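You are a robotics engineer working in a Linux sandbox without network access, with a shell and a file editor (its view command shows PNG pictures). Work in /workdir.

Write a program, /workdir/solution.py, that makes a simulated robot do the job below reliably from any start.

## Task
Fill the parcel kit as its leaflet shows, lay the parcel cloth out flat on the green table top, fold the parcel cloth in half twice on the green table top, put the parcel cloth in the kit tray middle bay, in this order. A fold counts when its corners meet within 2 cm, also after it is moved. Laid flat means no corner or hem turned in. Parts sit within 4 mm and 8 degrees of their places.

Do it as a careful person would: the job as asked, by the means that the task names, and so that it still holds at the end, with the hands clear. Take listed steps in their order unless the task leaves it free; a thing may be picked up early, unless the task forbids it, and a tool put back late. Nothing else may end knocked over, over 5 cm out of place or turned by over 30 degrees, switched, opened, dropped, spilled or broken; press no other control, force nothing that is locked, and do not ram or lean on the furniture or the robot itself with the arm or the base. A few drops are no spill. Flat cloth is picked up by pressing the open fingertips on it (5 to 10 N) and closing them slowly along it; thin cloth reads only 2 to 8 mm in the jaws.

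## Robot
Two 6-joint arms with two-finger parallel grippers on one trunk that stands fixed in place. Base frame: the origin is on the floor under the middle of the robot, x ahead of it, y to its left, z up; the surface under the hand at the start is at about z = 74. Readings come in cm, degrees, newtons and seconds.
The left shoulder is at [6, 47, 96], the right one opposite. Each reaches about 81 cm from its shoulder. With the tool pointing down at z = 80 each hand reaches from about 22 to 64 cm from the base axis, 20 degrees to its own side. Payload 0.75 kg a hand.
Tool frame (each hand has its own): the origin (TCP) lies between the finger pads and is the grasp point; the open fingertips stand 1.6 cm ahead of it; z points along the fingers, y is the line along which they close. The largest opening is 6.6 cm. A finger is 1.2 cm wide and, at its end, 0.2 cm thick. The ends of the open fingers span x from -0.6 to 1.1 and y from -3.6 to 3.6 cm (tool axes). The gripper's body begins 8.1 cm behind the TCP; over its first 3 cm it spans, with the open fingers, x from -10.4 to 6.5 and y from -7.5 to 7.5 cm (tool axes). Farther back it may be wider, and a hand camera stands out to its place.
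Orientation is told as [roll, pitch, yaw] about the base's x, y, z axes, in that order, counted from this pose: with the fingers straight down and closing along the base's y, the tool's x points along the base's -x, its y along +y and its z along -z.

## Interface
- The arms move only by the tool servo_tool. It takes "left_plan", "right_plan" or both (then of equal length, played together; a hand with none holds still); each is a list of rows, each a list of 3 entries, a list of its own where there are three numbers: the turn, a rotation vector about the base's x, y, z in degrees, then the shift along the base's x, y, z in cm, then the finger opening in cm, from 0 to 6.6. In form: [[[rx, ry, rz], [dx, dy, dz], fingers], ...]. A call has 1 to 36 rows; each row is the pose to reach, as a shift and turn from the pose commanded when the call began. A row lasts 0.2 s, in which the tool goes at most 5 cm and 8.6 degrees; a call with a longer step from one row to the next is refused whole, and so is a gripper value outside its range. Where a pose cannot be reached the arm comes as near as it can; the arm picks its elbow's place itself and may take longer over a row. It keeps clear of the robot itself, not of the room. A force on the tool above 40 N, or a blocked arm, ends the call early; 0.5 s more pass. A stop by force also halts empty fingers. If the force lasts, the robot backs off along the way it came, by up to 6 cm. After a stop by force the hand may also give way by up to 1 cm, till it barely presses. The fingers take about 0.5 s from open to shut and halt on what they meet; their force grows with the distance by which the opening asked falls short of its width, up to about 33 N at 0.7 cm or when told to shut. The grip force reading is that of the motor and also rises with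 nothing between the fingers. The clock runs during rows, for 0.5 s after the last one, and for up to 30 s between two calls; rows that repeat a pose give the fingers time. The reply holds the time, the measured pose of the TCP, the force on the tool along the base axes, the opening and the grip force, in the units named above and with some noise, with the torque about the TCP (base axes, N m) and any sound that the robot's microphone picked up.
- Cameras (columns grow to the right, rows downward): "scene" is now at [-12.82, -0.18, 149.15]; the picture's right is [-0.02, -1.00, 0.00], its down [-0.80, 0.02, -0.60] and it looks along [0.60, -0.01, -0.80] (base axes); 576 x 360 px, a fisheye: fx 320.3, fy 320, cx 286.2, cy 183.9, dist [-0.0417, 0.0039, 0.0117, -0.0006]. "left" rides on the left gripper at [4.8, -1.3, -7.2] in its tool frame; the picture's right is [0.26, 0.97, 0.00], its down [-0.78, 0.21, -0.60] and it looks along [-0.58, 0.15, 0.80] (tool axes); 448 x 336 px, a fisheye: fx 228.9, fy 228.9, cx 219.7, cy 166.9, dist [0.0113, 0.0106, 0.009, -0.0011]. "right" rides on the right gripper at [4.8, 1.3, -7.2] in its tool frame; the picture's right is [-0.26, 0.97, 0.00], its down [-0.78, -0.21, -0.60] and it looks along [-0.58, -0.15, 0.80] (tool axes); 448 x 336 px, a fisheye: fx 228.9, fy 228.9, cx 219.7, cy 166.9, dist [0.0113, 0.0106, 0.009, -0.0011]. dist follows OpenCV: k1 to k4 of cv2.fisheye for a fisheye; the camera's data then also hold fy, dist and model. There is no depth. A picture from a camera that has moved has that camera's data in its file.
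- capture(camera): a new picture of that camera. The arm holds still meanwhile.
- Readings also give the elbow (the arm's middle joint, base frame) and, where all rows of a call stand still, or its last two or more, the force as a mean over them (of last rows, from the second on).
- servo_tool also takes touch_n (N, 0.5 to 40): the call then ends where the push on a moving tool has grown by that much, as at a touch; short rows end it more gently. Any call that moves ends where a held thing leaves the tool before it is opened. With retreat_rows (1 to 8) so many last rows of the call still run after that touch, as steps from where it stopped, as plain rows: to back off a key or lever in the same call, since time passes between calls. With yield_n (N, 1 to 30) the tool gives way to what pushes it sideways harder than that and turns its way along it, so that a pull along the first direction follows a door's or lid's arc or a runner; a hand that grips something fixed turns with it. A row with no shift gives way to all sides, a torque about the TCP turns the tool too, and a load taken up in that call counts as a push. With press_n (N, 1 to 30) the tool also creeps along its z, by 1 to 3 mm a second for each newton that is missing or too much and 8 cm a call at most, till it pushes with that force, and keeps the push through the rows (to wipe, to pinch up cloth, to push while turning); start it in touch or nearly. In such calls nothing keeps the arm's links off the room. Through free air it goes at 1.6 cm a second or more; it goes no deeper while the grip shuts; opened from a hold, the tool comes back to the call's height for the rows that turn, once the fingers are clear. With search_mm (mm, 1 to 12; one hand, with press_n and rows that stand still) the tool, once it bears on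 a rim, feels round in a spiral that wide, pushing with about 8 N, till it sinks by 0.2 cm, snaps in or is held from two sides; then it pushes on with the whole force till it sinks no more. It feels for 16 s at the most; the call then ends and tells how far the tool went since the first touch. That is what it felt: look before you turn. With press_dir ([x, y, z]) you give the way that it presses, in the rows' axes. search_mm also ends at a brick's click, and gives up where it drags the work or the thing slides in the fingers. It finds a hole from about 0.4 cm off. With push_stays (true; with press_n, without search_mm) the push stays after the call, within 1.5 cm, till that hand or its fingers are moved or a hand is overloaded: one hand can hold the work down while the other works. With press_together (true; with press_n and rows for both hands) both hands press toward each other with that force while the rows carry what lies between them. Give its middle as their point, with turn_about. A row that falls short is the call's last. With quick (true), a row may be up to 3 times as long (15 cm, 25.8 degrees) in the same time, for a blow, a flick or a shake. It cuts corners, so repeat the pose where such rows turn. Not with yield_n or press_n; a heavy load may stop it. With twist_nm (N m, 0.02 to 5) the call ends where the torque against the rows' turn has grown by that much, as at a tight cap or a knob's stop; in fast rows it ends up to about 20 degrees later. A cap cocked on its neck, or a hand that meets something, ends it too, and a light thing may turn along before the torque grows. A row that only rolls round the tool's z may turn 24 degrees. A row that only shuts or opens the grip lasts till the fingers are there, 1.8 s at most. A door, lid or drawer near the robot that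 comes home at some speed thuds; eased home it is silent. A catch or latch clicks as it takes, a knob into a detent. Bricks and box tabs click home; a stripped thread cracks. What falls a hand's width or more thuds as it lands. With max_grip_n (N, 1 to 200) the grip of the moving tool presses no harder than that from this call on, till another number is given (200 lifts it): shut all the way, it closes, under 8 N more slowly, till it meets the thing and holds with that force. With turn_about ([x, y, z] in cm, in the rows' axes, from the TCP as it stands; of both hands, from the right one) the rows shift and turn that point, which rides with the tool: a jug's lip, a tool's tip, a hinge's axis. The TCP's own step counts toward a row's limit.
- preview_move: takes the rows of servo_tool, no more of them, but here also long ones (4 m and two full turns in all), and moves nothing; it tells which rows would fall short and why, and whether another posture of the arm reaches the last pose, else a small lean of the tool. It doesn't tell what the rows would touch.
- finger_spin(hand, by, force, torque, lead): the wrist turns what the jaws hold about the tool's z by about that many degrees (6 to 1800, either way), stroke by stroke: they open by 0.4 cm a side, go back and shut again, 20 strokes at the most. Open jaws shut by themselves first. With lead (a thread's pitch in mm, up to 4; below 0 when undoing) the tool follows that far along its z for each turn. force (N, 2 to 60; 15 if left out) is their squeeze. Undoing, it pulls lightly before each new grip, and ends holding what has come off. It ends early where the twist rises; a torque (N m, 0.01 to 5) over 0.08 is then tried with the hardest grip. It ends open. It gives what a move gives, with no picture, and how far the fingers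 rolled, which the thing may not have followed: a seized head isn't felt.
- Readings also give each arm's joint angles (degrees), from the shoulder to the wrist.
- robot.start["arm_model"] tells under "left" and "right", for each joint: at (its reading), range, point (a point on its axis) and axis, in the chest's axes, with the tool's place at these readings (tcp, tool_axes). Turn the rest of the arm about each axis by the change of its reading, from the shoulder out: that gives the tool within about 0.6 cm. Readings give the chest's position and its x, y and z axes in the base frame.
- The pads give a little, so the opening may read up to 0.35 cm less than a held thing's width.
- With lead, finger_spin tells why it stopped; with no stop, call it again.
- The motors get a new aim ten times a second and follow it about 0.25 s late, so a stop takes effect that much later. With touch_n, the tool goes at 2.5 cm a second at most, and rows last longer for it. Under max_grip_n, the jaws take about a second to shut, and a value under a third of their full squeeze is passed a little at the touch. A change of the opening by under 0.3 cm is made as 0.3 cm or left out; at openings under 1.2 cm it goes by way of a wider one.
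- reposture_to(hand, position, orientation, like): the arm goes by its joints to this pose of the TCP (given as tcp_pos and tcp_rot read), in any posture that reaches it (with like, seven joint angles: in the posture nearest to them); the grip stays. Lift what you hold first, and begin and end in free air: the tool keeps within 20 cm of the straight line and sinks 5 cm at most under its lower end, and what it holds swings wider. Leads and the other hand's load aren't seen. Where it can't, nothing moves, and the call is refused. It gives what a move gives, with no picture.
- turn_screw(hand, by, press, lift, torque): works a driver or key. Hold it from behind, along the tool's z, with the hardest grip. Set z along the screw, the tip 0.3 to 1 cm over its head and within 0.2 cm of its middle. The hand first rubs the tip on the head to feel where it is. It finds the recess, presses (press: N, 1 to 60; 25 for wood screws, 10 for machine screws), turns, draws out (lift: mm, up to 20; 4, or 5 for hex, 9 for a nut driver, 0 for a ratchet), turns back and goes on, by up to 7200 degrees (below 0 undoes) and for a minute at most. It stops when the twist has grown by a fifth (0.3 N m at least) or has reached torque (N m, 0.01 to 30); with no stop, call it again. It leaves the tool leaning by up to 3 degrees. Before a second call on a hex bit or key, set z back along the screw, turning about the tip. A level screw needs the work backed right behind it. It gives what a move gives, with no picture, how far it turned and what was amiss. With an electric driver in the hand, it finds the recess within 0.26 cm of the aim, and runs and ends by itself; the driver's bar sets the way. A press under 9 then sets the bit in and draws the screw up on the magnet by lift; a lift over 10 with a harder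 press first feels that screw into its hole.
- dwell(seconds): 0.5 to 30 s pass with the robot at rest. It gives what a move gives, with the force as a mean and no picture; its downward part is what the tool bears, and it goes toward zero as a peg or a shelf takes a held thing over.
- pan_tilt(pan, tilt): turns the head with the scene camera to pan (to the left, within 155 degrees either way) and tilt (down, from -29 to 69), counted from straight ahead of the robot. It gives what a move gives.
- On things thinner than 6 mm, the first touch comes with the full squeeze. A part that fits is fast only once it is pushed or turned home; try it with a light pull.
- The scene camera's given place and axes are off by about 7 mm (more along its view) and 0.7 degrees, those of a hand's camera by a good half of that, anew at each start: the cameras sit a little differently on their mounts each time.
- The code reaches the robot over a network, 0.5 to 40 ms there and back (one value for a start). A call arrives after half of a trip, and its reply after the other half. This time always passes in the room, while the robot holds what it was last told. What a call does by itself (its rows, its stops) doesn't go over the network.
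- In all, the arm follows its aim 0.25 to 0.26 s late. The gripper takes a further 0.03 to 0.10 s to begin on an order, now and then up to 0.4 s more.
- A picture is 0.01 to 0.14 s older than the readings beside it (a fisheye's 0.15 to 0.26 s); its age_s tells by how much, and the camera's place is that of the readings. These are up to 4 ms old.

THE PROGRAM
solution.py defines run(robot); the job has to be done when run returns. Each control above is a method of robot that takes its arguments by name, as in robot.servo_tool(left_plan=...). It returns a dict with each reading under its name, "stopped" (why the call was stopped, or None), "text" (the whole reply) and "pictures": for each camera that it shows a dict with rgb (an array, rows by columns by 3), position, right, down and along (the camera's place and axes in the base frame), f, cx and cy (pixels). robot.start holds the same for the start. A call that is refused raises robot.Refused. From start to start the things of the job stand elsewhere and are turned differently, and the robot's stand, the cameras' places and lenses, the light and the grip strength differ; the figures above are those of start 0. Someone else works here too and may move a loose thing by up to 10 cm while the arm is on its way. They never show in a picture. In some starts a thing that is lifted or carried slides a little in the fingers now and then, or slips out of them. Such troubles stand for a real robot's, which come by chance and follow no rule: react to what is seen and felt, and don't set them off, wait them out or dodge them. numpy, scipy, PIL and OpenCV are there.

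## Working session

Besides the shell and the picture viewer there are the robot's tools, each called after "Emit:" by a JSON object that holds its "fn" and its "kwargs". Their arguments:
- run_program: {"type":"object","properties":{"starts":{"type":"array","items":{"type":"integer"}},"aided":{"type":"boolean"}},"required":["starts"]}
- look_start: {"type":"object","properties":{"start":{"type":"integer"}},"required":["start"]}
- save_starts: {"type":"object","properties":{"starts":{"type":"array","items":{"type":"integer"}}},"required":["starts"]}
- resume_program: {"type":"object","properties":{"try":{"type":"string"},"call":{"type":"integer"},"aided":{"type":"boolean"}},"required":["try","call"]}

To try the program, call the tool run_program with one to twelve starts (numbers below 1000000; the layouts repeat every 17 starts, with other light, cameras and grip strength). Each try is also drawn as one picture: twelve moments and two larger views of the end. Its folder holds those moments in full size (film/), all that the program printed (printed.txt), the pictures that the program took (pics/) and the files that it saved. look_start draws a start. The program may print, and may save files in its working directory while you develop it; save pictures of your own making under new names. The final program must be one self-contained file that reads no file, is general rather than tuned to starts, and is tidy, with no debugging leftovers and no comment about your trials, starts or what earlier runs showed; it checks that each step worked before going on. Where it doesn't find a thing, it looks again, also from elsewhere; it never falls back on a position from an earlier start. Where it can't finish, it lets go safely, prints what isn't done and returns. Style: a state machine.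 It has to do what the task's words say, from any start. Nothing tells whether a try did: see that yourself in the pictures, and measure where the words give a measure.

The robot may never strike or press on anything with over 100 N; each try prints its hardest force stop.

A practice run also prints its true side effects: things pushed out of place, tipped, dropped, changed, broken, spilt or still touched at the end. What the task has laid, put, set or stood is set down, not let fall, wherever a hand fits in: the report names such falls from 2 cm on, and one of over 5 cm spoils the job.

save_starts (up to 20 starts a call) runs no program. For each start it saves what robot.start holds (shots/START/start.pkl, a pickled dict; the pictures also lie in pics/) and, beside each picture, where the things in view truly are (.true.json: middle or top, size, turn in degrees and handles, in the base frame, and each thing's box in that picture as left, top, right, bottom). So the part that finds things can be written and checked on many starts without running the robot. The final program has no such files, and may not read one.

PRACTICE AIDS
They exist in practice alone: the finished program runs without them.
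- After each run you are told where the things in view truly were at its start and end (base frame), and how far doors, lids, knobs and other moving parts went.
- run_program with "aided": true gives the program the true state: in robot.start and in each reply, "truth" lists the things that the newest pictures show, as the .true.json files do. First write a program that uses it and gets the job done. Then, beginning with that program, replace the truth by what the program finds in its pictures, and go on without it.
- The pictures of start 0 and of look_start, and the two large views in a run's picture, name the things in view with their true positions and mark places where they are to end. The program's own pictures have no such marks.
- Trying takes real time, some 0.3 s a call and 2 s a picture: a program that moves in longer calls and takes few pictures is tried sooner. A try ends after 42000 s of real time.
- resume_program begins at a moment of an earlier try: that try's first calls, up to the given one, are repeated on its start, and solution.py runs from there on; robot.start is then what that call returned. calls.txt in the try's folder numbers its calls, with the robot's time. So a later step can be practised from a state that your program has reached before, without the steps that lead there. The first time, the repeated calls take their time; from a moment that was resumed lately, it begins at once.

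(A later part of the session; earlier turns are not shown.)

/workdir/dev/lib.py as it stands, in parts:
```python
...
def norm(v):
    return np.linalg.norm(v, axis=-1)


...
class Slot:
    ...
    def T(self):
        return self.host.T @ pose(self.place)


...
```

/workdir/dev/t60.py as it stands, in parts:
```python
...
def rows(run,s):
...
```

```bash
cd /workdir; cat src/g_cloth.py
```

```text
# ---------------------------------------------------------------- handling cloth

PLY = 0.1
LEANS = np.array([np.zeros(3)] + [angle * axis for angle in (12, 24, 36, 48) for axis in ring(12)])
LEANED = np.array([rot(lean) for lean in LEANS])


def trailing(end, away, length, drag, slack=0.0):
    """Stops that lay hanging cloth down so that it trails from just short of end in the direction away.

    It hangs taut all the way, so its tail is dragged a little; any slack is piled up halfway along.
    """
    laid, dragged, piled = np.array([[-0.12, 0.04, 0.16, 0.33, 0.55, 0.78, 0.92], [0, 0.25, 0.6, 0.7, 0.8, 0.9, 0.97],
                                     [1, 1, 1, 1, 0, 0, 0]])[..., None]
    length -= slack
    return (end + (length * (1 - laid.clip(0)) ** 1.7 + drag * (1 - dragged)) * away
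            + (length * (1 - laid) + slack * piled + 0.7) * Z)


def grazing(tips, length, run):
    """Stops that sweep hanging cloth ahead over the table, from so far before the place for its tips, and then lay it down."""
    ahead = np.r_[-run, 2.5 - run, np.array([0.11, 0.47, 0.77, 0.93, 1]) * (length + 0.5)]
    heights = np.r_[length + 5.2, length + 2.8, np.array([0.84, 0.6, 0.3, 0.1, 0]) * length + 0.7]
    return tips + ahead[:, None] * X + heights[:, None] * Z


def upright_yaw(T):
    return heading(swing(T[:3, 2], -Z) @ T[:3, 1]) - 90


def contact(T):
    """The point of the shut fingertips that bears on the table at this pose, in the tool's axes."""
    return PAD - 0.85 * np.clip(T[..., 2, :1] / 0.2, -1, 1) * X


class Grab:
    """A pinch: the open fingertips stand about a point, and close along a heading, give or take the slack.

    The cloth is then taken through the stops, with the hand's spins about the vertical; a stop is a
    place for the fingertips in the air, or another grab on the table.
    """

    def __init__(self, point, closing, opening, slack=0):
        self.point, self.closing, self.opening, self.slack = point, closing, opening, slack
        self.draw, self.stops, self.spins = np.zeros(3), (), ()
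        self.widths, self.force = (0.12, OPEN), 9

    def attitudes(self, yaw):
        """The orientations of the tool that serve at this yaw, and their costs."""
        pitches = np.arange(-48, 49, 4)
        return tool(yaw, pitches), (pitches / 28) ** 2

    def shutting(self, T, share):
        """The tool's pose when the fingers have shut by this share, if it stood at T with them open."""
        return T

    def opening_out(self, T, share):
        """The tool's pose when the fingers have opened by this share, if it stood at T with them shut."""
        return shifted(T, -0.9 * share * self.draw)

    def vary(self, width):
        """Changes the grab after it has ended at a wrong width; tells how far that moves the shut fingers."""
        self.opening = min(self.opening + 0.4, OPEN)
        return np.zeros(3)

    @classmethod
    def skid(cls, points, closings, opening, slack=0):
        """A grab that is not shut, but slides on the table through these points."""
        grab, *stops = (cls(point, closing, opening, slack=slack) for point, closing in zip(points, closings))
        grab.stops, grab.spins = stops, np.array(closings[1:]) - closings[0]
        return grab


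class Touch(Grab):
    """Fingertips that only bear on a point, so that the hand may lean any way."""

    def attitudes(self, yaw):
        return LEANED @ tool(yaw), (norm(LEANS) / 30) ** 2


class Ear:
    """A corner whose edges run along and across."""

    def __init__(self, tip, along, across):
        self.tip, self.axes = tip, np.array([along, across])


class Shove(Grab):
    """A pinch at an edge: the outer finger sets out so far inside an ear's edges, and shoves it to the inner one.

    That one stands still, higher by the thickness of the cloth under it; the hand moves on by its draw.
    """

    def __init__(self, ear, margins, opening, thickness, widths=(0.12, OPEN)):
        self.along, self.across = ear.axes
        super().__init__(ear.tip + margins @ ear.axes + opening / 2 * self.along, heading(self.along), opening)
        self.draw, self.thickness, self.widths, self.rise = opening / 2 * self.along, thickness, widths, 1.35

    def heel(self, slope):
        return rot(np.degrees(slope) * np.cross(self.along, Z))

    def attitudes(self, yaw):
        R, costs = super().attitudes(yaw)
        return self.heel(self.thickness / self.opening) @ R, costs

    def fingertip(self, T, opening):
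        """Where the outer fingertip bears; for an opening below zero, the inner one."""
        return apply(T, contact(T) - opening / 2 * np.sign(T[:3, 1] @ self.along) * Y)

    def rocked(self, T, opening, slope, place):
        """The pose that is steeper than T by this slope, and has that fingertip at this place."""
        return pose(place, self.heel(slope)) @ shifted(T, -self.fingertip(T, opening))

    def shutting(self, T, share):
        opening = max(self.opening * (1 - share), 2 * self.thickness)
        slope = min(self.thickness * np.interp(share, (0, 0.6), (0.9, self.rise)) / opening, 0.24)
        return self.rocked(T, opening, slope - self.thickness / self.opening,
                           self.fingertip(T, self.opening) + (self.opening - opening) * self.along)

    def vary(self, width):
        wider, shift = (-0.5, -0.5 * self.along) if width > self.widths[1] else (0.3, 0.6 * self.across)
        self.opening = min(self.opening + wider, OPEN)
        self.draw = self.opening / 2 * self.along
        return shift


class Hands:
    """Pinches cloth with one hand or both, carries it and lays it down."""

    def __init__(self, rig, cloth):
        self.rig, self.cloth = rig, cloth

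    @property
    def holding(self):
        return [arm for arm in self.rig.arms if arm.grip == 0 and not arm.load and arm.width > 0.07]

    # ------------------------------------------------------------ planning

    def stances(self, arm, stop, yaw):
        """Poses and costs at a stop, for a hand that comes with about this yaw."""
        if isinstance(stop, Grab):
            _, poses, costs = zip(*self.footings(arm, stop, yaw + wrap(stop.closing + 90 - yaw, 180)))
            return np.concatenate(poses), np.concatenate(costs)
        R = LEANED @ tool(yaw)
        poses = pose(stop - R @ PAD, R)
        return poses, (norm(LEANS) / 30) ** 2 + self.rig.effort(arm, poses, poses, 1.5, [self.cloth])

    def footings(self, arm, grab, yaw):
        """For each yaw about this one: that yaw, and poses and costs for the shut fingers."""
        for off in range(-grab.slack, grab.slack + 1, 15):
            R, costs = grab.attitudes(yaw + off)
            poses = pose(grab.point, R) @ pose(-contact(R))
            poses[:, 2, 3] += grab.point[2] - lowest_tip(poses, grab.opening)
            efforts = self.rig.effort(arm, poses, shifted(poses, 5 * Z), grab.opening, [self.cloth])
            if grab.draw.any():
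                poses = shifted(poses, grab.draw)
                efforts = np.maximum(efforts, self.rig.effort(arm, poses, poses, 1.5, [self.cloth]))
            yield yaw + off, poses, costs + (off / 25) ** 2 + efforts

    def pinches(self, arm, grab):
        return [entry for flip in (-90, 90) for entry in self.footings(arm, grab, grab.closing + flip)
                if np.isfinite(entry[2]).any()]

    def ease(self, arm, grab):
        return min((costs.min() for _, _, costs in self.pinches(arm, grab)), default=np.inf)

    def courses(self, arm, grab):
        """For each yaw at which the hand can pinch: the poses and costs at the pinch and at each stop."""
        for yaw, poses, costs in self.pinches(arm, grab):
            course = [(poses, costs)]
            for stop, spin in zip(grab.stops, grab.spins):
                course.append(self.stances(arm, stop, yaw + spin))
                if not np.isfinite(course[-1][1]).any():
                    break
            else:
                yield course

    def together(self, choices, before):
        """The cheapest cost and poses, one of each hand's choices, that keep the hands apart."""
        ranked = []
        for arm, (poses, costs) in choices.items():
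            if before:
                jumps = np.abs(arm.ik(poses)[0] - arm.ik(before[arm])[0]).max(1)
                costs = np.where(jumps < 150, costs + norm(poses[:, :3, 2] - before[arm][:3, 2]), np.inf)
            best = np.argsort(costs)[:min(28, np.isfinite(costs).sum())]
            centres, radii = arm.balls(poses[best], 2.5)
            ranked.append([(costs[k], poses[k], (own, radii)) for k, own in zip(best, centres)])
        for entries in sorted(itertools.product(*ranked), key=lambda entries: sum(e[0] for e in entries)):
            if len(entries) == 1 or apart(entries[0][2], entries[1][2]) > 2.0:
                return sum(e[0] for e in entries), {arm: e[1] for arm, e in zip(choices, entries)}
        return np.inf, None

    def plan(self, grabs):
        """The cost, and the hands' poses at the pinch and at each stop."""
        def least(courses):
            return sum(costs.min() * (0.2 if k else 1) for course in courses for k, (_, costs) in enumerate(course))

        best = (np.inf, None)
        options = itertools.product(*(list(self.courses(arm, grab)) for arm, grab in grabs.items()))
        for courses in sorted(options, key=least)[:25]:
            total, plan = 0, []
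            for choices in zip(*courses):
                if max(total, least(courses)) < best[0]:
                    cost, poses = self.together(dict(zip(grabs, choices)), plan and plan[-1])
                    total += cost * (0.2 if plan else 1)
                    plan.append(poses)
            if len(plan) == len(courses[0]) and total < best[0]:
                best = (total, plan)
        return best

    def onward(self, stops):
        """The poses that take the hands on through these stops; None if there are none."""
        plan = [{arm: arm.tcp for arm in stops}]
        for own in zip(*stops.values()):
            choices = {arm: self.stances(arm, stop, upright_yaw(arm.tcp)) for arm, stop in zip(stops, own)}
            plan.append(self.together(choices, plan[-1])[1])
            if not plan[-1]:
                return None
        return plan[1:]

    # ------------------------------------------------------------ moving

    def staging(self, arm, T, away):
        """A pose in free air, farther from the other hand, from which the tool glides to T."""
        poses = np.array([shifted(T, 1.5 * away + back * unit(arm.shoulder - pos(T)) + up * Z)
                          for back, up in ((5, 3), (5, 8), (2.5, 8), (0, 8))] + [T])
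        ways = np.array([shifted(T, share * (pos(poses) - pos(T))) for share in (1, 0.7, 0.4)])
        gaps = self.rig.clearance(arm, ways.reshape(-1, 4, 4), alone=True).reshape(3, -1) + [[0], [0.5], [1]]
        return poses[np.where(arm.ik(poses)[1] > 0, np.minimum(gaps.min(0), 2.0), -np.inf).argmax()]

    def hover(self, poses, openings):
        """Brings the hands over these poses, and parks a hand that has none."""
        for arm, opening in openings.items():
            arm.grip = opening
        above = {arm: shifted(T, 5 * Z) for arm, T in poses.items()}
        goals = {arm: arm.park for arm in self.rig.arms if norm(pos(arm.tcp) - pos(arm.park)) > 3} | above
        crowded = len(above) == 2 and apart(*(arm.balls(T, OPEN) for arm, T in above.items())) < 7
        if crowded:
            middle = np.mean([pos(T) for T in above.values()], 0)
            goals = {arm: self.staging(arm, T, unit(pos(T) - middle)) for arm, T in above.items()}
        self.rig.go_all(goals)
        if crowded:
            self.rig.glide({arm: [T] for arm, T in above.items()})

    def press(self, poses, force):
        """Presses the fingertips down at these poses; gives the poses at which they bear."""
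        def push(poses):
            self.rig.must({arm: np.array([arm.pressing(arm.ik(T)[0], share * force) for share in (0, 0.4, 0.8, 1)])
                           for arm, T in poses.items()}, free=False, cloth=True)

        self.rig.glide({arm: [shifted(T, 0.3 * Z)] for arm, T in poses.items()}, 0.6, free=False, cloth=True)
        push(poses)
        gaps = {arm: arm.tcp[2, 3] - T[2, 3] for arm, T in poses.items()}
        others = {arm: shifted(poses[arm], (gap - 0.07 * (gap > 0)) * Z) for arm, gap in gaps.items() if not -0.2 < gap < 0.16}
        if others:
            push(others)
        log('pressed', [(pos(a.tcp) - pos(T), a.force, a.tcp[2, 1] * 57, a.tcp[2, 0] * 57) for a, T in poses.items()])  # DBG
        return poses | others

    def stroke(self, poses, ways, openings, force):
        """Presses the fingertips down and takes them along their ways, while they slowly go to these openings."""
        poses = self.press(poses, force)
        rows = int(max(abs(openings[arm] - arm.width) for arm in poses) / 0.35) + 1
        paths = {arm: np.array([arm.pressing(arm.ik(ways[arm](T, share))[0], force)
                                for share in np.linspace(0, 1, rows + 1)[1:]]) for arm, T in poses.items()}
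        self.rig.must(paths, free=False, openings=openings, cloth=True, max_grip_n=200)
        log('stroked', [(pos(a.tcp) - pos(ways[a](T, 1)), a.force, a.width) for a, T in poses.items()])  # DBG

    def level(self, shoves, poses):
        """Feels for the table with the outer fingers and for the cloth with the inner ones; gives the poses at which both bear."""
        felt = {arm: [] for arm in poses}
        for side in (1, -1):
            openings = {arm: side * arm.width for arm in poses}
            self.press({arm: shoves[arm].rocked(T, openings[arm], 0.09 * side, shoves[arm].fingertip(T, openings[arm]))
                        for arm, T in poses.items()}, 5)
            for arm, T in poses.items():
                felt[arm].append((shoves[arm].fingertip(arm.tcp, openings[arm]) - shoves[arm].fingertip(T, openings[arm]))[2])
        log('level', [(a.name, shoves[a].thickness, 'table', felt[a][0], 'rise', shoves[a].thickness + felt[a][1] - felt[a][0]) for a in poses])  # DBG
        return {arm: shoves[arm].rocked(poses[arm], arm.width, np.clip(inner - outer, -0.25, 0.25) / arm.width,
                                        shoves[arm].fingertip(poses[arm], arm.width) + outer * Z)
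                for arm, (outer, inner) in felt.items()}

    def drag(self, plan, force):
        """Presses the fingertips on the cloth at the plan's first poses, and slides it along through the others."""
        self.press(plan[0], force)
        for before, poses in zip(plan, plan[1:]):
            self.rig.glide({arm: [shifted(T, (arm.tcp - before[arm])[2, 3] * Z)] for arm, T in poses.items()},
                           1.8, force, free=False, cloth=True)
            log('dragged', [(pos(a.tcp) - pos(T), a.force, np.degrees(np.arccos(-T[2, 2]))) for a, T in poses.items()])  # DBG
        self.lift(plan[0], 7)

    def pat(self, arm, first, last, force):
        """Pats the cloth down with the shut fingertips, in small steps from the first pose to the place of the last."""
        T, path = self.press({arm: first}, force)[arm], []
        steps = np.linspace(0, 1, 9)[:, None] * (pos(last) - pos(first))
        for before, step in zip(steps, steps[1:]):
            *air, down = arm.ik(shifted(T, np.array([before + 1.3 * Z, step + 1.6 * Z, step + 0.5 * Z, step])))[0]
            path += air + [arm.pressing(down, force)] * 2
        self.rig.must({arm: np.array(path)}, free=False, cloth=True)
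        self.lift([arm], 7)

    def lift(self, arms, height):
        """Raises the fingertips to this height, whether or not the pleats stay in them."""
        self.rig.glide({arm: [shifted(arm.tcp, (TABLE + height - lowest_tip(arm.tcp)) * Z)] for arm in arms},
                       0.9, free=False, cloth=True)

    def take(self, grabs, poses):
        """Pinches until each hand holds cloth as thick as its grab is to catch."""
        for attempt in range(4):
            starts = {arm: shifted(T, -grabs[arm].draw) for arm, T in poses.items()}
            self.rig.glide({arm: [shifted(T, Z)] for arm, T in starts.items()})
            if all(isinstance(grab, Shove) for grab in grabs.values()):
                starts = self.level(grabs, starts)
            self.stroke(starts, {arm: grabs[arm].shutting for arm in poses}, dict.fromkeys(poses, 0),
                        attempt + max(grabs[arm].force for arm in poses))
            self.lift(poses, 2.0)
            log('lifted', attempt, [(a.name, grabs[a].opening, a.width) for a in poses]); dbg.shots(self, 'pinched')  # DBG
            poses = {arm: T for arm, T in poses.items() if arm.width < 0.07
                     or attempt < 2 and not grabs[arm].widths[0] <= arm.width <= grabs[arm].widths[1]}
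            if not poses:
                return
            widths = {arm: arm.width for arm in poses}
            if any(grabs[arm].draw.any() for arm in poses):
                self.undo(grabs, poses)
            poses = {arm: shifted(T, grabs[arm].vary(widths[arm])) for arm, T in poses.items()}
            self.rig.fingers({arm: grabs[arm].opening for arm in poses})
        raise Retry("a pinch caught no cloth")

    def carry(self, plan, step=2.0, free=False):
        if not plan:
            raise Retry("the hands cannot carry the cloth that way")
        self.rig.glide({arm: [poses[arm] for poses in plan] for arm in plan[0]}, step, free=free, cloth=True)
        if len(self.holding) < len(plan[0]):
            raise Retry("the cloth has left the fingers")

    def stretch(self, poses):
        """Draws the hands apart along y until the cloth holds them back; tells how far apart they are then."""
        (left, right), lags = self.rig.arms, []
        for _ in range(22):
            poses = {left: shifted(poses[left], 0.8 * Y), right: shifted(poses[right], -0.8 * Y)}
            self.carry([poses], 1.0)
            span = norm(apply(left.tcp, PAD) - apply(right.tcp, PAD))
            lags.append((poses[left] - poses[right] - left.tcp + right.tcp)[1, 3])
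            if lags[-1] > min(lags) + 0.8 or span > 41:
                break
        log('stretch', span, lags)  # DBG
        return span

    def undo(self, grabs, poses):
        """Opens the fingers while they press, which smooths the cloth between them."""
        self.stroke(poses, {arm: grabs[arm].opening_out for arm in poses}, {arm: grabs[arm].opening for arm in poses}, 6)
        self.lift(poses, 1.8)

    def lay(self, grabs, plan):
        """Carries the cloth along the plan, undoes the pinches at its end, and draws the hands back."""
        self.carry(plan and plan[:-1] + [{arm: shifted(T, up * Z) for arm, T in plan[-1].items()} for up in (2.4, 0.9)], 1.7)
        dbg.shots(self, 'landing')  # DBG
        self.undo(grabs, plan[-1])
        self.rig.glide({arm: [shifted(arm.tcp, 7 * Z)] for arm in grabs})

    def loosen(self, arms, opening, move, way_out):
        """Opens the fingers a little while the hands make a small move, and draws them out of the cloth."""
        self.rig.glide({arm: [shifted(arm.tcp, move)] for arm in arms}, norm(move) / 4, free=False, cloth=True,
                       openings=dict.fromkeys(arms, opening))
        self.rig.glide({arm: [shifted(arm.tcp, way_out + onward) for onward in (0, 6 * Z + 2 * unit(arm.shoulder - pos(arm.tcp)))]
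                        for arm in arms}, 1.2, free=False, cloth=True)

    def wipe(self, arm, shoves):
        """Smooths ears outward where the hand reaches them: the inner finger pins the cloth while the other sweeps over it."""
        for shove in shoves:
            plan = self.onward({arm: [shove]})
            log('wipe', shove.point[:2], plan and plan[0][arm])  # DBG
            if plan:
                self.rig.glide({arm: [shifted(plan[0][arm], 3.5 * Z)]}, 1.5, openings={arm: 0.9})
                self.stroke(plan[0], {arm: shove.opening_out}, {arm: OPEN}, 5)
                self.lift([arm], 8)
                dbg.status('wiped')  # DBG

    def release(self, arms):
        self.rig.fingers({arm: 4.0 for arm in arms}, step=1.5)
        self.rig.glide({arm: [shifted(arm.tcp, 2 * Z), shifted(arm.tcp, 9 * Z)] for arm in arms}, 1.8)
```

```bash
cd /workdir/dev; cat t72.py; cat t60.py; python3 t72.py 031 "147 165 146 141 136 137 138 139"; echo; python3 t72.py 029 "123 124 125 126 127 129 132 133"
```

```text
# fold 2 aim: t72.py RUN "starts"
import sys,re,json,numpy as np
from t60 import rows
for s in sys.argv[2].split():
    L=open(f'/workdir/runs/{sys.argv[1]}_start{s}/log.txt').read().split('\n'); R=rows(sys.argv[1],s)
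    T={json.loads(l)[0]:json.loads(l) for l in open(f'/workdir/runs/{sys.argv[1]}_start{s}/trace.txt')}
    g=lambda name:[r for r in R if r[0]==name]
    if not g('folded'): continue
    num=lambda t:[float(x) for x in re.findall(r'-?\d+\.\d*',t)]
    cor=[num(l.split('corner')[1].split(']')[0]) for l in L if re.search(r'XP (drawn|aim) ',l)][-2:]
    ear=[num(l.split(' ear ')[1])[0] for l in L if '] ear ' in l][-1]
    b,t,d,a,f=(g(n)[-1] for n in('before','taken','drawn','aim','folded')); w=g('wiped')[-1]
    H=lambda r:T[max(m for m in T if m<=r[1])][2][0]
    lifts=[r[2] for r in R if r[0]=='lift']; k=[i for i,r in enumerate(R) if r[0]=='before'][-1]; lifts=[num(r[2]) for r in R[k:] if r[0]=='lift' and R.index(r)<[i for i,r in enumerate(R) if r[0]=='taken'][-1]] if 0 else [num(R[i][2]) for i in range(k,[i for i,r in enumerate(R) if r[0]=='taken'][-1]) if R[i][0]=='lift']
    print(s,'len %.1f'%(b[2][0,1]-b[2][3,1]),'%.1f'%(b[2][1,1]-b[2][2,1]),'ear %.1f'%ear,'| drawn hand %.1f z%.1f tail seen %.1f true c0 %.1f c1 %.1f'%(H(d)[1],H(d)[2]-74,cor[0][1],d[2][0,1],d[2][1,1]),'| aim hand %.1f seen %.1f c0 %.1f'%(H(a)[1],cor[1][1],a[2][0,1]),'| end c0 %.1f F3 %.1f F2 %.1f'%(w[2][0,1],w[2][3,1]-w[2][0,1],w[2][2,1]-w[2][1,1]),'folded F3 %.1f'%(f[2][3,1]-f[2][0,1]),[l[1::2] for l in lifts])
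# fold / stow history: t60.py RUN "starts" [names]
import sys,re,numpy as np
np.set_printoptions(suppress=True,linewidth=200,precision=1)
def rows(run,s):
    out=[]
    for l in open(f'/workdir/runs/{run}_start{s}/log.txt'):
        m=re.match(r'\[(\d+) \d+\] XP (\S+(?: fold| slide)?) spread (\S+) \(3d (\S+)\) rel (.*?) mean \[(.*?)\]',l)
        if m:
            C=np.array([float(x) for x in re.findall(r'-?\d+\.\d+',m[5])]).reshape(4,3); C[:,:2]+=[float(x) for x in m[6].split()]
            out.append((m[2],int(m[1]),C))
        elif ' lifted ' in l: out.append(('lift',0,' '.join(l.split()[3:])))
    return out
if __name__=='__main__':
  for s in sys.argv[2].split():
    R=rows(sys.argv[1],s); print('==',s); k0=next((i for i,r in enumerate(R) if r[0]=='f-taken'),1)-1
    for name,n,C in R[k0:]:
        if name=='lift': print('     lift',C); continue
        if len(sys.argv)>3 and name not in sys.argv[3].split(','): continue
        d=lambda i,j:C[i]-C[j]; far=np.linalg.norm(C[:,None]-C,axis=-1); H=np.linalg.norm(C[:,None,:2]-C[:,:2],axis=-1)
        if far.max()>12:
            P=[(0,1),(3,2)] if far[0,1]<far[0,3] else [(0,3),(1,2)]
            print('  %4d %-12s'%(n,name),*['c%d-c%d %s'%(j,i,d(j,i)) for i,j in P])
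        else:
            o=np.argsort(C[:,2]); print('  %4d %-12s %.1f/%.1f'%(n,name,H.max(),far.max()),*['c%d %s'%(k,C[k]-np.r_[C[0,:2],0]) for k in range(4)])
147 len 41.5 41.5 ear 3.6 | drawn hand -17.6 z22.0 tail seen 6.5 true c0 5.4 c1 6.3 | aim hand -0.1 seen 6.1 c0 5.1 | end c0 5.1 F3 2.8 F2 0.1 folded F3 2.8 [[0.39, 1.01]]
165 len 41.8 41.5 ear 3.5 | drawn hand -17.2 z21.8 tail seen 7.4 true c0 7.3 c1 7.0 | aim hand 1.0 seen 7.1 c0 6.8 | end c0 6.7 F3 0.5 F2 0.0 folded F3 -0.6 [[0.5, 0.43]]
146 len 41.6 41.5 ear 3.6 | drawn hand -17.6 z21.9 tail seen 6.8 true c0 5.3 c1 6.2 | aim hand 0.3 seen 6.2 c0 5.1 | end c0 4.8 F3 3.5 F2 0.7 folded F3 3.4 [[0.35, 0.46]]
141 len 41.6 41.8 ear 3.4 | drawn hand -18.0 z22.0 tail seen 6.7 true c0 6.1 c1 6.5 | aim hand 0.6 seen 6.6 c0 6.1 | end c0 5.8 F3 2.3 F2 -0.4 folded F3 2.3 [[0.4, 0.31]]
136 len 41.7 41.7 ear 3.4 | drawn hand -14.9 z21.9 tail seen 10.7 true c0 10.5 c1 10.4 | aim hand 4.5 seen 10.7 c0 10.3 | end c0 10.4 F3 0.5 F2 -0.3 folded F3 0.3 [[0.52, 1.07]]
137 len 41.6 41.6 ear 3.6 | drawn hand -17.7 z22.2 tail seen 6.4 true c0 5.4 c1 5.9 | aim hand 0.2 seen 5.6 c0 4.7 | end c0 4.8 F3 2.4 F2 0.3 folded F3 2.6 [[0.47, 1.08]]
138 len 41.8 41.7 ear 3.6 | drawn hand -17.4 z22.0 tail seen 6.9 true c0 6.1 c1 6.6 | aim hand 0.5 seen 6.0 c0 5.4 | end c0 6.3 F3 2.4 F2 0.6 folded F3 1.6 [[0.34, 0.42]]
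139 len 41.2 41.3 ear 3.6 | drawn hand -17.3 z22.1 tail seen 6.7 true c0 6.1 c1 6.5 | aim hand 0.5 seen 6.4 c0 5.6 | end c0 5.6 F3 2.5 F2 0.6 folded F3 2.3 [[0.43, 0.33]]

123 len 41.6 41.5 ear 3.7 | drawn hand -17.6 z22.4 tail seen 6.0 true c0 5.3 c1 5.7 | aim hand -0.0 seen 5.4 c0 4.7 | end c0 5.3 F3 2.9 F2 1.1 folded F3 1.8 [[0.41, 0.43]]
124 len 41.7 41.4 ear 3.5 | drawn hand -17.6 z21.9 tail seen 6.8 true c0 6.2 c1 6.0 | aim hand 0.9 seen 6.8 c0 6.2 | end c0 5.9 F3 1.4 F2 0.5 folded F3 0.8 [[0.42, 0.28]]
125 len 41.7 41.5 ear 3.7 | drawn hand -17.4 z22.1 tail seen 6.6 true c0 6.3 c1 6.2 | aim hand 0.3 seen 6.6 c0 6.1 | end c0 5.8 F3 1.1 F2 0.0 folded F3 0.7 [[0.42, 0.23]]
126 len 41.7 41.7 ear 2.9 | drawn hand -18.8 z24.0 tail seen 4.2 true c0 3.7 c1 4.0 | aim hand -1.8 seen 4.2 c0 2.9 | end c0 3.1 F3 5.3 F2 3.8 folded F3 -2.3 [[0.42, 0.23]]
127 len 41.6 41.5 ear 3.5 | drawn hand -17.5 z22.2 tail seen 5.5 true c0 5.3 c1 5.0 | aim hand -0.5 seen 5.3 c0 4.9 | end c0 4.9 F3 1.1 F2 0.1 folded F3 0.5 [[0.7, 0.22]]
129 len 41.6 41.7 ear 3.5 | drawn hand -17.6 z22.0 tail seen 7.4 true c0 7.2 c1 7.2 | aim hand 1.4 seen 7.3 c0 7.0 | end c0 7.3 F3 0.3 F2 -0.7 folded F3 0.1 [[0.5, 0.97]]
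132 len 41.2 41.6 ear 3.6 | drawn hand -17.5 z22.0 tail seen 6.4 true c0 5.2 c1 6.1 | aim hand 0.1 seen 5.9 c0 4.8 | end c0 5.2 F3 1.6 F2 -0.7 folded F3 1.2 [[0.42, 0.44]]
133 len 41.6 41.8 ear 3.5 | drawn hand -17.7 z22.1 tail seen 6.8 true c0 6.7 c1 6.8 | aim hand 0.8 seen 6.8 c0 6.5 | end c0 6.4 F3 1.4 F2 0.4 folded F3 1.0 [[0.51, 0.22]]
```

```bash
cd /workdir/dev; cat t64.py; cat dbg.py | head -120; ls ../runs | tail -60 | tr '\n' ' '
```

```text
# first fold: stages
import sys,numpy as np,json,re
from t60 import rows
np.set_printoptions(suppress=True,linewidth=220,precision=1,floatmode='fixed',sign=' ')
for s in sys.argv[2].split():
    d=f'/workdir/runs/{sys.argv[1]}_start{s}/'; R=rows(sys.argv[1],s); T={json.loads(l)[0]:json.loads(l) for l in open(d+'trace.txt')}
    G={}
    for r in R: G.setdefault(r[0],r)
    if 'f-released' not in G: continue
    n=G['f-taken'][1]; m=max(k for k in T if k<n and T[k][2][0][3]>4); C=np.array(T[m][1]); C1=np.array(T[min(k for k in T if k>m)][1])
    for side,(i,j) in enumerate(((0,1),(3,2))):
        P=T[m][2][side]; o=lambda name:(G[name][2][j]-G[name][2][i])[[0,2]]
        print(s if not side else '   ','LR'[side],'pad-mid %5.2f'%(P[0]-(C[i,0]+C[j,0])/2),'moved',(C1-C)[[i,j],0],'z0',C[[i,j],2]-74,'| hang',o('f-hanging'),'z %.1f'%G['f-hanging'][2][i,2],'grazed',o('f-grazed'),'landed',o('f-landed'),'released',o('f-released'))
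import numpy as np, pickle, cv2, time, os
from PIL import Image
np.set_printoptions(suppress=True,linewidth=220,precision=2)
QUIET=[False]; ECHO=[False]; STATE={'t':0,'n':0}
def fmt(a):
    if isinstance(a,np.ndarray) and a.shape==(4,4):
        return 'P(%.2f %.2f %.2f|x %.1f|z %.3f %.3f %.3f)'%(*a[:3,3],np.degrees(np.arctan2(a[1,0],a[0,0])),*a[:3,2])
    if isinstance(a,(float,np.floating)): return '%.2f'%a
    if isinstance(a,(list,tuple)): return '('+' '.join(fmt(x) for x in a)+')'
    return str(a)
def log(*a):
    s='[%d %.0f] '%(STATE['n'],STATE['t'])+' '.join(fmt(x) for x in a)
    if ECHO[0]: print(s)
    elif not QUIET[0]:
        with open('log.txt','a') as f: f.write(s+'\n')
def keep(name,obj):
    if ECHO[0] or QUIET[0]: return
    os.makedirs('keep',exist_ok=True)
    pickle.dump(obj,open('keep/%s.pkl'%name,'wb'))
def overlay(view,items=(),z=1):
    im=view.rgb.copy(); im[view.hidden>0]=im[view.hidden>0]//2+np.uint8([0,0,50])
    im=cv2.resize(im,None,fx=z,fy=z,interpolation=cv2.INTER_CUBIC)
    for k,it in enumerate(items):
        P=it[0].edges(it[1],view.eye)[0] if isinstance(it,tuple) else np.reshape(it,(-1,3))
        for u in (view.pixel(P)+.5)*z-.5: cv2.circle(im,(int(round(u[0])),int(round(u[1]))),1 if isinstance(it,tuple) else 2,[(0,255,255),(255,255,0),(255,0,255)][k%3],-1)
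    return im
def snap(name,view,items=()):
    if ECHO[0] or QUIET[0]: return
    os.makedirs('dbg',exist_ok=True)
    im=view if isinstance(view,np.ndarray) else overlay(view,items,2)
    Image.fromarray(im).save('dbg/%04d_%s.jpg'%(STATE['n'],name.replace(' ','_')),quality=90)
def truth(thing):
    """the true entry nearest to a thing's supposed middle, as text"""
    try:
        T=thing.T;m=thing.middle if hasattr(thing.shape,'length') else T[:3,3]-T[:3,2]*thing.shape.half[2]
        t=min((t for t in STATE['truth'] if t['name']==thing.shape.name),key=lambda t:np.linalg.norm(t['centre']-m))
        return 'mine-true %s true %s yaw %s tilt %s'%((m-t['centre']).round(2),t['centre'],t.get('yaw'),t.get('tilt'))
    except Exception as e: return ''
def _shared(G): return {k:v for k,v in G.items() if k in ('TRAY','BLACK','PINK','REEL','BOTTLE','CANDLE','WAX','SEAL','LEAFLET')}
def checkpoint(job,state,G):
    if ECHO[0] or QUIET[0]: return
    ids={id(v):k for k,v in _shared(G).items()};ids[id(job.rig.robot)]='robot'
    class P(pickle.Pickler):
        def persistent_id(s,o):
            if isinstance(o,type) and G.get(o.__name__) is o: return 'class '+o.__name__
            return ids.get(id(o))
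        def reducer_override(s,o):
            if type(o).__name__=='View': return (object.__new__,(type(o),),dict(o.__dict__,maps=None))
            return NotImplemented
    os.makedirs('keep',exist_ok=True)
    P(open('keep/ck%04d.pkl'%STATE['n'],'wb'),2).dump((job,state,dict(STATE)))
def restore(path,robot,G):
    class U(pickle.Unpickler):
        def persistent_load(s,k): return robot if k=='robot' else G[k[6:]] if k.startswith('class ') else G[k]
    job,state,st=U(open(path,'rb')).load();STATE.update(st)
    import glob; fs=glob.glob(os.path.dirname(path)+'/view*.pkl')
    if fs: BIAS[0]=pickle.load(open(sorted(fs)[-1],'rb'))['bias']
    return job,state
def resumed(robot,G):
    """(job,state) if this run is a resume; dev/resume.json maps 'time' of the moment to a checkpoint"""
    import glob,json
    if robot.start.get('time',0)<1: return None
    best=None
    for d in open('/workdir/dev/resume.txt').read().split():
        for l in open(f'/workdir/runs/{d}/log.txt'):
            if ' CHECKPOINT ' in l:
                w=l.split();k=w.index('CHECKPOINT');miss=abs(float(w[k+2])-robot.start['left_tcp_pos'][0])+abs(float(w[k+3])-robot.start['right_tcp_pos'][1])+abs(float(w[k+4])-robot.start['time'])/20
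                if best is None or miss<=best[0]: best=(miss,f'/workdir/runs/{d}/keep/ck%04d.pkl'%int(w[k+1]))
    job,state=restore(best[1],robot,G);log('resumed',best)
    return job,state
def mark(job,state,G):
    log('STATE',state,'CHECKPOINT',STATE['n'],job.rig.left.fk(job.rig.left.q)[0,3],job.rig.right.fk(job.rig.right.q)[1,3],float(STATE['t']))
    checkpoint(job,state,G)
# ---- cloth
V={}; BIAS=[np.eye(4)]
def tc():
    return next((t for t in STATE.get('truth') or [] if t['name']=='parcel cloth'),None)
def own():
    t=tc(); return None if not t or 'own_corners' not in t else np.array(t['own_corners'])@BIAS[0][:3,:3].T+BIAS[0][:3,3]
def view(c,v,name='v'):
    if ECHO[0] or QUIET[0]: return
    name+='-'+(v.arm.name if v.arm else 'scene'); snap(name,v.rgb)
    if V.get('keep'): keep('view%04d_%s'%(STATE['n'],name),dict(rgb=v.rgb,lens=v.lens,frame=v.frame,hidden=v.hidden,reference=v.reference,arm=v.arm and v.arm.name,truth=STATE.get('truth') or [],tcps=[b.tcp for b in c.rig.arms],bias=BIAS[0],tray=c.rig.things[0].T,leaflet=c.rig.things[3].T))
def status(name):
    C=own()
    if C is not None:
        D=np.linalg.norm(C[:,None]-C,axis=-1)
        log('TRUE',name,C.round(2).tolist(),'open',tc()['lies_open'],'top',tc()['top_z'],'d01 %.1f d32 %.1f d03 %.1f d12 %.1f max %.1f'%(D[0,1],D[3,2],D[0,3],D[1,2],D.max()))
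def shots(c,name):
    if not V.get('shots'): return
    for a in [a for a in c.rig.arms if a.tcp[0,3]>18 and abs(a.tcp[1,3])<56][:2]+[None]*(name!='pinched'): view(c,c.rig.picture(a),name)
    status(name); log('widths',[a.width for a in c.rig.arms],[a.tcp[:3,3] for a in c.rig.arms])
def crease(c,across):
    C=own()
    if C is None: return ''
    out=[]
    for a,b in (c.rig.arms,c.rig.arms[::-1]):
        p,q=[x.tcp[:3,:3]@(.25,0,1.6)+x.tcp[:3,3] for x in (a,b)]; d=(C-p)@across; near=np.linalg.norm(C-p,axis=1)<np.linalg.norm(C-q,axis=1)
        out.append(d[near].round(2).tolist())
    return 'true offsets %s'%out
def outline(c,vs):
    status('look')
    if ECHO[0] or QUIET[0]: return
    o=c.outline; m=o.middle; H=27; st=H/195; g=np.arange(H,-H,-st)[:390]; P=np.stack(np.meshgrid(g+m[0],g+m[1],[74.15],indexing='ij'),-1)[:,:,0]; acc=0;w=0
    for v in vs:
        k=v.sees(P)*(1/np.linalg.norm(P-v.eye,axis=-1))**8; u=v.pixel(P).astype(np.float32); acc=acc+k[...,None]*cv2.remap(v.rgb,u[...,0],u[...,1],cv2.INTER_LINEAR); w=w+k
    im=np.ascontiguousarray(np.uint8(acc/(w[...,None]+1e-40))); U=lambda p:(int(round((m[1]+H-p[1])/st)),int(round((m[0]+H-p[0])/st)))
    for p,s in zip(o.rim,o.sure): cv2.circle(im,U(p),0,(0,0,255) if s else (255,0,255))
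    for k,p in enumerate(own() if own() is not None else []): cv2.circle(im,U(p),2,(255,0,0),-1); cv2.putText(im,str(k),U(p-(2,0,0)),0,.4,(255,0,0),1)
    for k in o.corners()[:6]:
        a=np.radians(k.inward); cv2.line(im,U(k.point),U(k.point+2.3*np.array([np.cos(a),np.sin(a),0])),(0,255,255),1); cv2.putText(im,'%d'%(100*k.score),U(k.point+(1,0,0)),0,.45,(255,255,0),1)
    cv2.putText(im,'%.0f %.0f'%tuple(m[:2]),(300,385),0,.45,(255,255,255),1); snap('top',im)
def behind(corner,folds,share):
    """the true verdict, where there is one"""
    C=own()
    if C is None or not V.get('true behind'): return share
    near=C[np.argsort(np.linalg.norm(C[:,:2]-corner[:2],axis=1))[:2*folds]]
    low=near[:,2].min()<75.6; log('true behind',low,near[:,2]); return float(low)
def quick(c,name,arm=None,corner=None):
    "perhaps one hand picture, and the true tips"
025_start100 025_start101 025_start102 025_start103 025_start104 025_start105 025_start106 025_start107 025_start108 025_start109 025_start110 025_start99 026_start111 026_start112 026_start113 026_start114 026_start115 026_start116 026_start117 026_start118 026_start119 026_start120 026_start121 026_start122 029_start123 029_start124 029_start125 029_start126 029_start127 029_start128 029_start129 029_start130 029_start131 029_start132 029_start133 029_start134 030_start136 030_start137 030_start138 030_start139 030_start141 030_start145 030_start146 030_start147 030_start148 030_start151 030_start162 030_start165 031_start136 031_start137 031_start138 031_start139 031_start141 031_start145 031_start146 031_start147 031_start148 031_start151 031_start162 031_start165 
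```

```bash
cd /workdir/dev; cat > t82.py <<'E'
# shear of fold 1: t82.py RUN "starts" ...
import sys,re,json,numpy as np
from t60 import rows
np.set_printoptions(suppress=True,linewidth=220,precision=1,floatmode='fixed',sign=' ')
for run,ss in zip(sys.argv[1::2],sys.argv[2::2]):
  for s in ss.split():
    d=f'/workdir/runs/{run}_start{s}/'; R=rows(run,s); T={json.loads(l)[0]:json.loads(l) for l in open(d+'trace.txt')}
    G={}
    for r in R: G.setdefault(r[0],r)
    if 'f-released' not in G: continue
    n=G['f-taken'][1]; m=max(k for k in T if k<n and T[k][2][0][3]>4); C=np.array(T[m][1])
    u=(C[0]+C[1]-C[2]-C[3]); u[2]=0; u/=np.linalg.norm(u); v=np.array([u[1],-u[0],0])
    PL,PR=(np.array(T[m][2][k][:3]) for k in (0,1))
    L=[l for l in open(d+'log.txt') if 'pull way' in l and int(l[1:].split()[0])<n]; last=L[-1].split('pull way')[1].split()[0] if L else '-'
    sh=lambda name:np.array([(G[name][2][j]-G[name][2][i])[1] for i,j in((0,1),(3,2))])
    w=C[[1,2]]-C[[0,3]]
    print(run,s,'last',last,'yaw %5.1f'%(np.degrees(np.arctan2(u[1],u[0]))-90),'shear',w@u,'len',np.array([(C[0]-C[3])@u,(C[1]-C[2])@u]),'pad',np.array([(PL-(C[0]+C[1])/2)@v,(PR-(C[2]+C[3])/2)@v]),'|hang',sh('f-hanging'),'graze',sh('f-grazed'),'land',sh('f-landed'),'rel',sh('f-released'),'x',np.array([(G['f-released'][2][j]-G['f-released'][2][i])[0] for i,j in((0,1),(3,2))]))
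E
python3 t82.py 031 "147 165 146 141 136 137 138 139 145 148 151" 029 "123 124 125 126 127 129 132 133" 026 "111 112 114 115 116 117 119 120 121 122" 025 "99 100 101 102 103 104 106 107 108 109 110"
```

```text
031 147 last 1 yaw  -0.3 shear [ 1.0  0.7] len [ 41.3  41.6] pad [ 0.6  0.0] |hang [-0.7  0.5] graze [ 0.4  0.4] land [ 0.3  0.4] rel [ 0.3  0.3] x [ 1.0  0.8]
031 165 last 0 yaw  -0.4 shear [-0.6 -1.3] len [ 40.7  41.4] pad [ 0.6  0.3] |hang [-1.4 -0.5] graze [-1.0  0.0] land [-0.3 -0.1] rel [-0.4 -0.1] x [ 0.6  0.6]
031 146 last 1 yaw  -0.1 shear [ 1.4  0.9] len [ 40.9  41.4] pad [ 0.9 -0.1] |hang [ 0.0  0.5] graze [ 0.6  0.6] land [ 0.5  0.6] rel [ 0.5  0.6] x [ 0.5  0.5]
031 141 last 0 yaw   0.7 shear [ 0.5  0.3] len [ 41.6  41.9] pad [ 0.1 -0.3] |hang [ 0.2  0.1] graze [-0.3  0.2] land [ 0.5  0.3] rel [ 0.5  0.3] x [ 1.1  0.6]
031 136 last 0 yaw  -0.7 shear [-0.5 -0.7] len [ 41.4  41.6] pad [ 0.1 -0.4] |hang [-1.0 -0.2] graze [-0.2 -0.2] land [-0.2 -0.1] rel [-0.1 -0.1] x [ 0.9  0.8]
031 137 last 1 yaw  -0.2 shear [ 1.0  0.5] len [ 41.2  41.7] pad [ 0.7  0.2] |hang [ 0.0  0.2] graze [ 0.4  0.3] land [ 0.4  0.4] rel [ 0.4  0.4] x [ 0.6  1.0]
031 138 last 1 yaw   0.6 shear [ 0.6  0.5] len [ 41.5  41.6] pad [ 0.2 -0.1] |hang [ 0.4  0.3] graze [ 0.5  0.5] land [ 0.4  0.4] rel [ 0.3  0.4] x [ 0.7  0.7]
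031 139 last 1 yaw  -0.3 shear [ 0.9  0.5] len [ 41.3  41.7] pad [ 0.5 -0.0] |hang [ 0.4  0.3] graze [ 0.4  0.4] land [ 0.5  0.4] rel [ 0.4  0.3] x [ 0.7  0.9]
031 145 last 0 yaw   2.2 shear [-2.7 -2.0] len [ 40.6  39.9] pad [ 1.0 -0.1] |hang [-1.8 -0.4] graze [-2.1 -0.8] land [-1.3 -0.4] rel [-1.3 -0.4] x [ 1.0  0.3]
031 148 last 1 yaw   0.2 shear [-2.2 -1.0] len [ 41.3  40.1] pad [-0.3  0.4] |hang [-1.3 -0.7] graze [-1.4 -2.0] land [-1.5 -1.8] rel [-1.4 -1.6] x [-1.3 -2.0]
031 151 last 1 yaw  -3.9 shear [-0.7  0.1] len [ 41.7  40.9] pad [-0.2 -0.3] |hang [-1.3 -1.2] graze [-1.6 -1.7] land [-1.3 -0.9] rel [-1.4 -0.9] x [-0.8  0.7]
029 123 last 1 yaw  -0.3 shear [ 0.9  1.0] len [ 41.4  41.3] pad [ 0.3 -0.1] |hang [ 0.4  0.3] graze [ 0.4  0.3] land [ 0.3  0.4] rel [ 0.3  0.4] x [ 0.3  0.6]
029 124 last 0 yaw  -0.4 shear [-0.8 -0.6] len [ 41.3  41.1] pad [ 0.4 -0.3] |hang [-0.4 -0.1] graze [-0.5 -0.1] land [-0.4  0.0] rel [-0.4 -0.1] x [ 1.0  0.9]
029 125 last 0 yaw  -0.6 shear [-0.4 -1.1] len [ 40.8  41.5] pad [ 0.7  0.2] |hang [-0.8  0.0] graze [-1.4  0.1] land [-0.1  0.0] rel [-0.2  0.0] x [ 0.7  1.2]
029 126 last 1 yaw  -0.7 shear [ 0.8  0.3] len [ 41.3  41.8] pad [ 0.4  0.1] |hang [ 0.0  0.0] graze [-0.9 -0.2] land [ 0.1  0.1] rel [ 0.1  0.1] x [ 1.1  1.0]
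029 127 last 0 yaw  -0.6 shear [-0.7 -1.0] len [ 41.1  41.4] pad [ 0.4 -0.4] |hang [-0.3 -0.1] graze [-0.2 -0.1] land [-0.2 -0.1] rel [-0.2 -0.1] x [ 0.7  0.7]
029 129 last 0 yaw  -0.7 shear [-0.4 -0.5] len [ 41.3  41.4] pad [ 0.4 -0.0] |hang [-0.3 -0.2] graze [-0.8 -0.5] land [ 0.1  0.1] rel [ 0.1  0.0] x [ 0.6  0.7]
029 132 last 1 yaw   0.6 shear [ 1.6  0.9] len [ 40.6  41.3] pad [ 0.7 -0.1] |hang [ 0.8  0.1] graze [ 0.9  0.5] land [ 1.0  0.6] rel [ 1.0  0.6] x [ 1.0  0.5]
029 133 last 0 yaw  -0.3 shear [-0.3 -0.9] len [ 41.1  41.7] pad [ 0.8 -0.1] |hang [-0.2 -0.1] graze [ 0.2 -0.2] land [ 0.1 -0.1] rel [ 0.1 -0.1] x [ 0.7  0.7]
026 111 last 0 yaw   2.1 shear [-2.9 -4.2] len [ 38.7  40.0] pad [ 0.8 -0.3] |hang [-1.7 -1.7] graze [-1.3 -1.8] land [-1.3 -2.1] rel [-1.5 -2.2] x [ 2.1  0.7]
026 112 last 1 yaw   1.3 shear [-0.7  0.4] len [ 40.7  39.6] pad [ 0.9  0.5] |hang [-1.8 -0.1] graze [-1.0 -0.2] land [-1.1  0.2] rel [-1.1  0.2] x [ 2.4  0.8]
026 114 last 0 yaw  -0.8 shear [-1.0 -1.6] len [ 40.3  40.9] pad [ 0.5  0.7] |hang [-1.6 -0.5] graze [-1.4 -0.2] land [-0.3 -0.2] rel [-0.3 -0.3] x [ 0.6  1.4]
026 115 last 0 yaw   0.0 shear [-0.7  0.4] len [ 41.0  39.9] pad [-0.0 -0.2] |hang [ 0.1  0.1] graze [-0.1 -0.1] land [ 0.0  0.0] rel [ 0.0  0.0] x [ 0.6  0.2]
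026 116 last 1 yaw   0.1 shear [ 0.6  0.5] len [ 41.3  41.4] pad [ 0.4  0.1] |hang [-0.9 -0.4] graze [-0.8 -0.5] land [-0.2 -0.2] rel [-0.2 -0.2] x [ 0.0  0.9]
026 117 last 0 yaw  -2.2 shear [-1.0 -0.4] len [ 41.5  40.9] pad [ 0.2 -0.2] |hang [-1.0 -1.1] graze [-0.4 -1.2] land [-0.8 -0.7] rel [-0.8 -0.7] x [-1.1  0.6]
026 120 last 1 yaw   1.6 shear [-0.8  0.1] len [ 41.0  40.0] pad [ 1.2  0.3] |hang [-1.6  0.2] graze [-0.8  0.6] land [-1.0  0.4] rel [-0.9  0.4] x [ 2.5  0.9]
026 121 last 1 yaw   0.1 shear [ 0.9  0.7] len [ 41.3  41.5] pad [ 0.0  0.2] |hang [-0.1 -0.3] graze [ 0.3 -0.4] land [-0.2 -0.3] rel [-0.2 -0.3] x [-1.4  0.5]
026 122 last 1 yaw   0.4 shear [ 0.6  0.4] len [ 41.5  41.7] pad [ 0.3  0.2] |hang [-0.5 -0.5] graze [-0.5 -0.4] land [-0.5 -0.6] rel [-0.4 -0.6] x [-1.6  0.7]
025 99 last 0 yaw  -0.4 shear [-0.7 -1.1] len [ 41.1  41.5] pad [ 0.5  0.4] |hang [-0.2 -0.3] graze [-0.7 -0.5] land [-0.3 -0.1] rel [-0.3 -0.1] x [ 1.0  0.8]
025 100 last 1 yaw   0.1 shear [ 1.1  0.8] len [ 41.1  41.4] pad [ 0.4  0.2] |hang [ 0.5  0.1] graze [ 0.4 -0.3] land [ 0.4  0.3] rel [ 0.3  0.2] x [ 0.5  0.8]
025 101 last 1 yaw  -0.4 shear [ 0.8  0.4] len [ 41.2  41.6] pad [ 0.4  0.3] |hang [ 0.3  0.1] graze [ 0.5  0.3] land [ 0.4  0.2] rel [ 0.5  0.2] x [ 1.1  0.8]
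025 102 last 1 yaw   0.3 shear [ 1.0  0.6] len [ 41.2  41.6] pad [-0.0  0.4] |hang [ 0.0  0.1] graze [ 0.5  0.4] land [ 0.5  0.4] rel [ 0.5  0.4] x [ 1.1  1.1]
025 103 last 1 yaw  -0.6 shear [ 1.2  1.1] len [ 41.0  41.1] pad [ 0.2  0.3] |hang [-0.4  0.1] graze [-0.1  0.1] land [ 0.1  0.2] rel [ 0.1  0.1] x [ 1.1  1.2]
025 104 last 1 yaw   0.5 shear [ 0.6  0.6] len [ 41.5  41.5] pad [ 0.1  0.2] |hang [-0.3 -0.5] graze [-0.3 -0.7] land [-0.6 -0.5] rel [-0.7 -0.4] x [-1.4  0.6]
025 106 last 1 yaw  -0.5 shear [ 0.5  0.2] len [ 41.3  41.6] pad [-0.1 -0.0] |hang [ 0.3  0.1] graze [ 0.4  0.0] land [ 0.4  0.1] rel [ 0.4  0.1] x [ 0.8  0.4]
025 107 last 0 yaw  -0.6 shear [-0.8 -0.1] len [ 41.2  40.5] pad [-0.5 -0.3] |hang [-0.6  0.1] graze [-0.2 -0.1] land [-0.4  0.0] rel [-0.4  0.1] x [ 0.5  0.8]
025 108 last 1 yaw  -0.7 shear [ 1.0  0.5] len [ 41.2  41.7] pad [ 0.4  0.4] |hang [-1.0  0.1] graze [-0.5  0.5] land [ 0.3  0.4] rel [ 0.5  0.5] x [ 1.9  1.3]
025 109 last 1 yaw   0.3 shear [ 0.5  0.3] len [ 41.5  41.7] pad [-0.1  0.4] |hang [-1.2 -0.4] graze [-1.0 -0.2] land [-0.2 -0.1] rel [-0.1 -0.1] x [ 0.8  1.1]
025 110 last 0 yaw   0.1 shear [-0.4 -0.7] len [ 41.3  41.6] pad [ 0.1  0.0] |hang [-0.5 -0.4] graze [ 0.2 -0.1] land [-0.4 -0.3] rel [-0.4 -0.2] x [ 0.4  0.7]
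```

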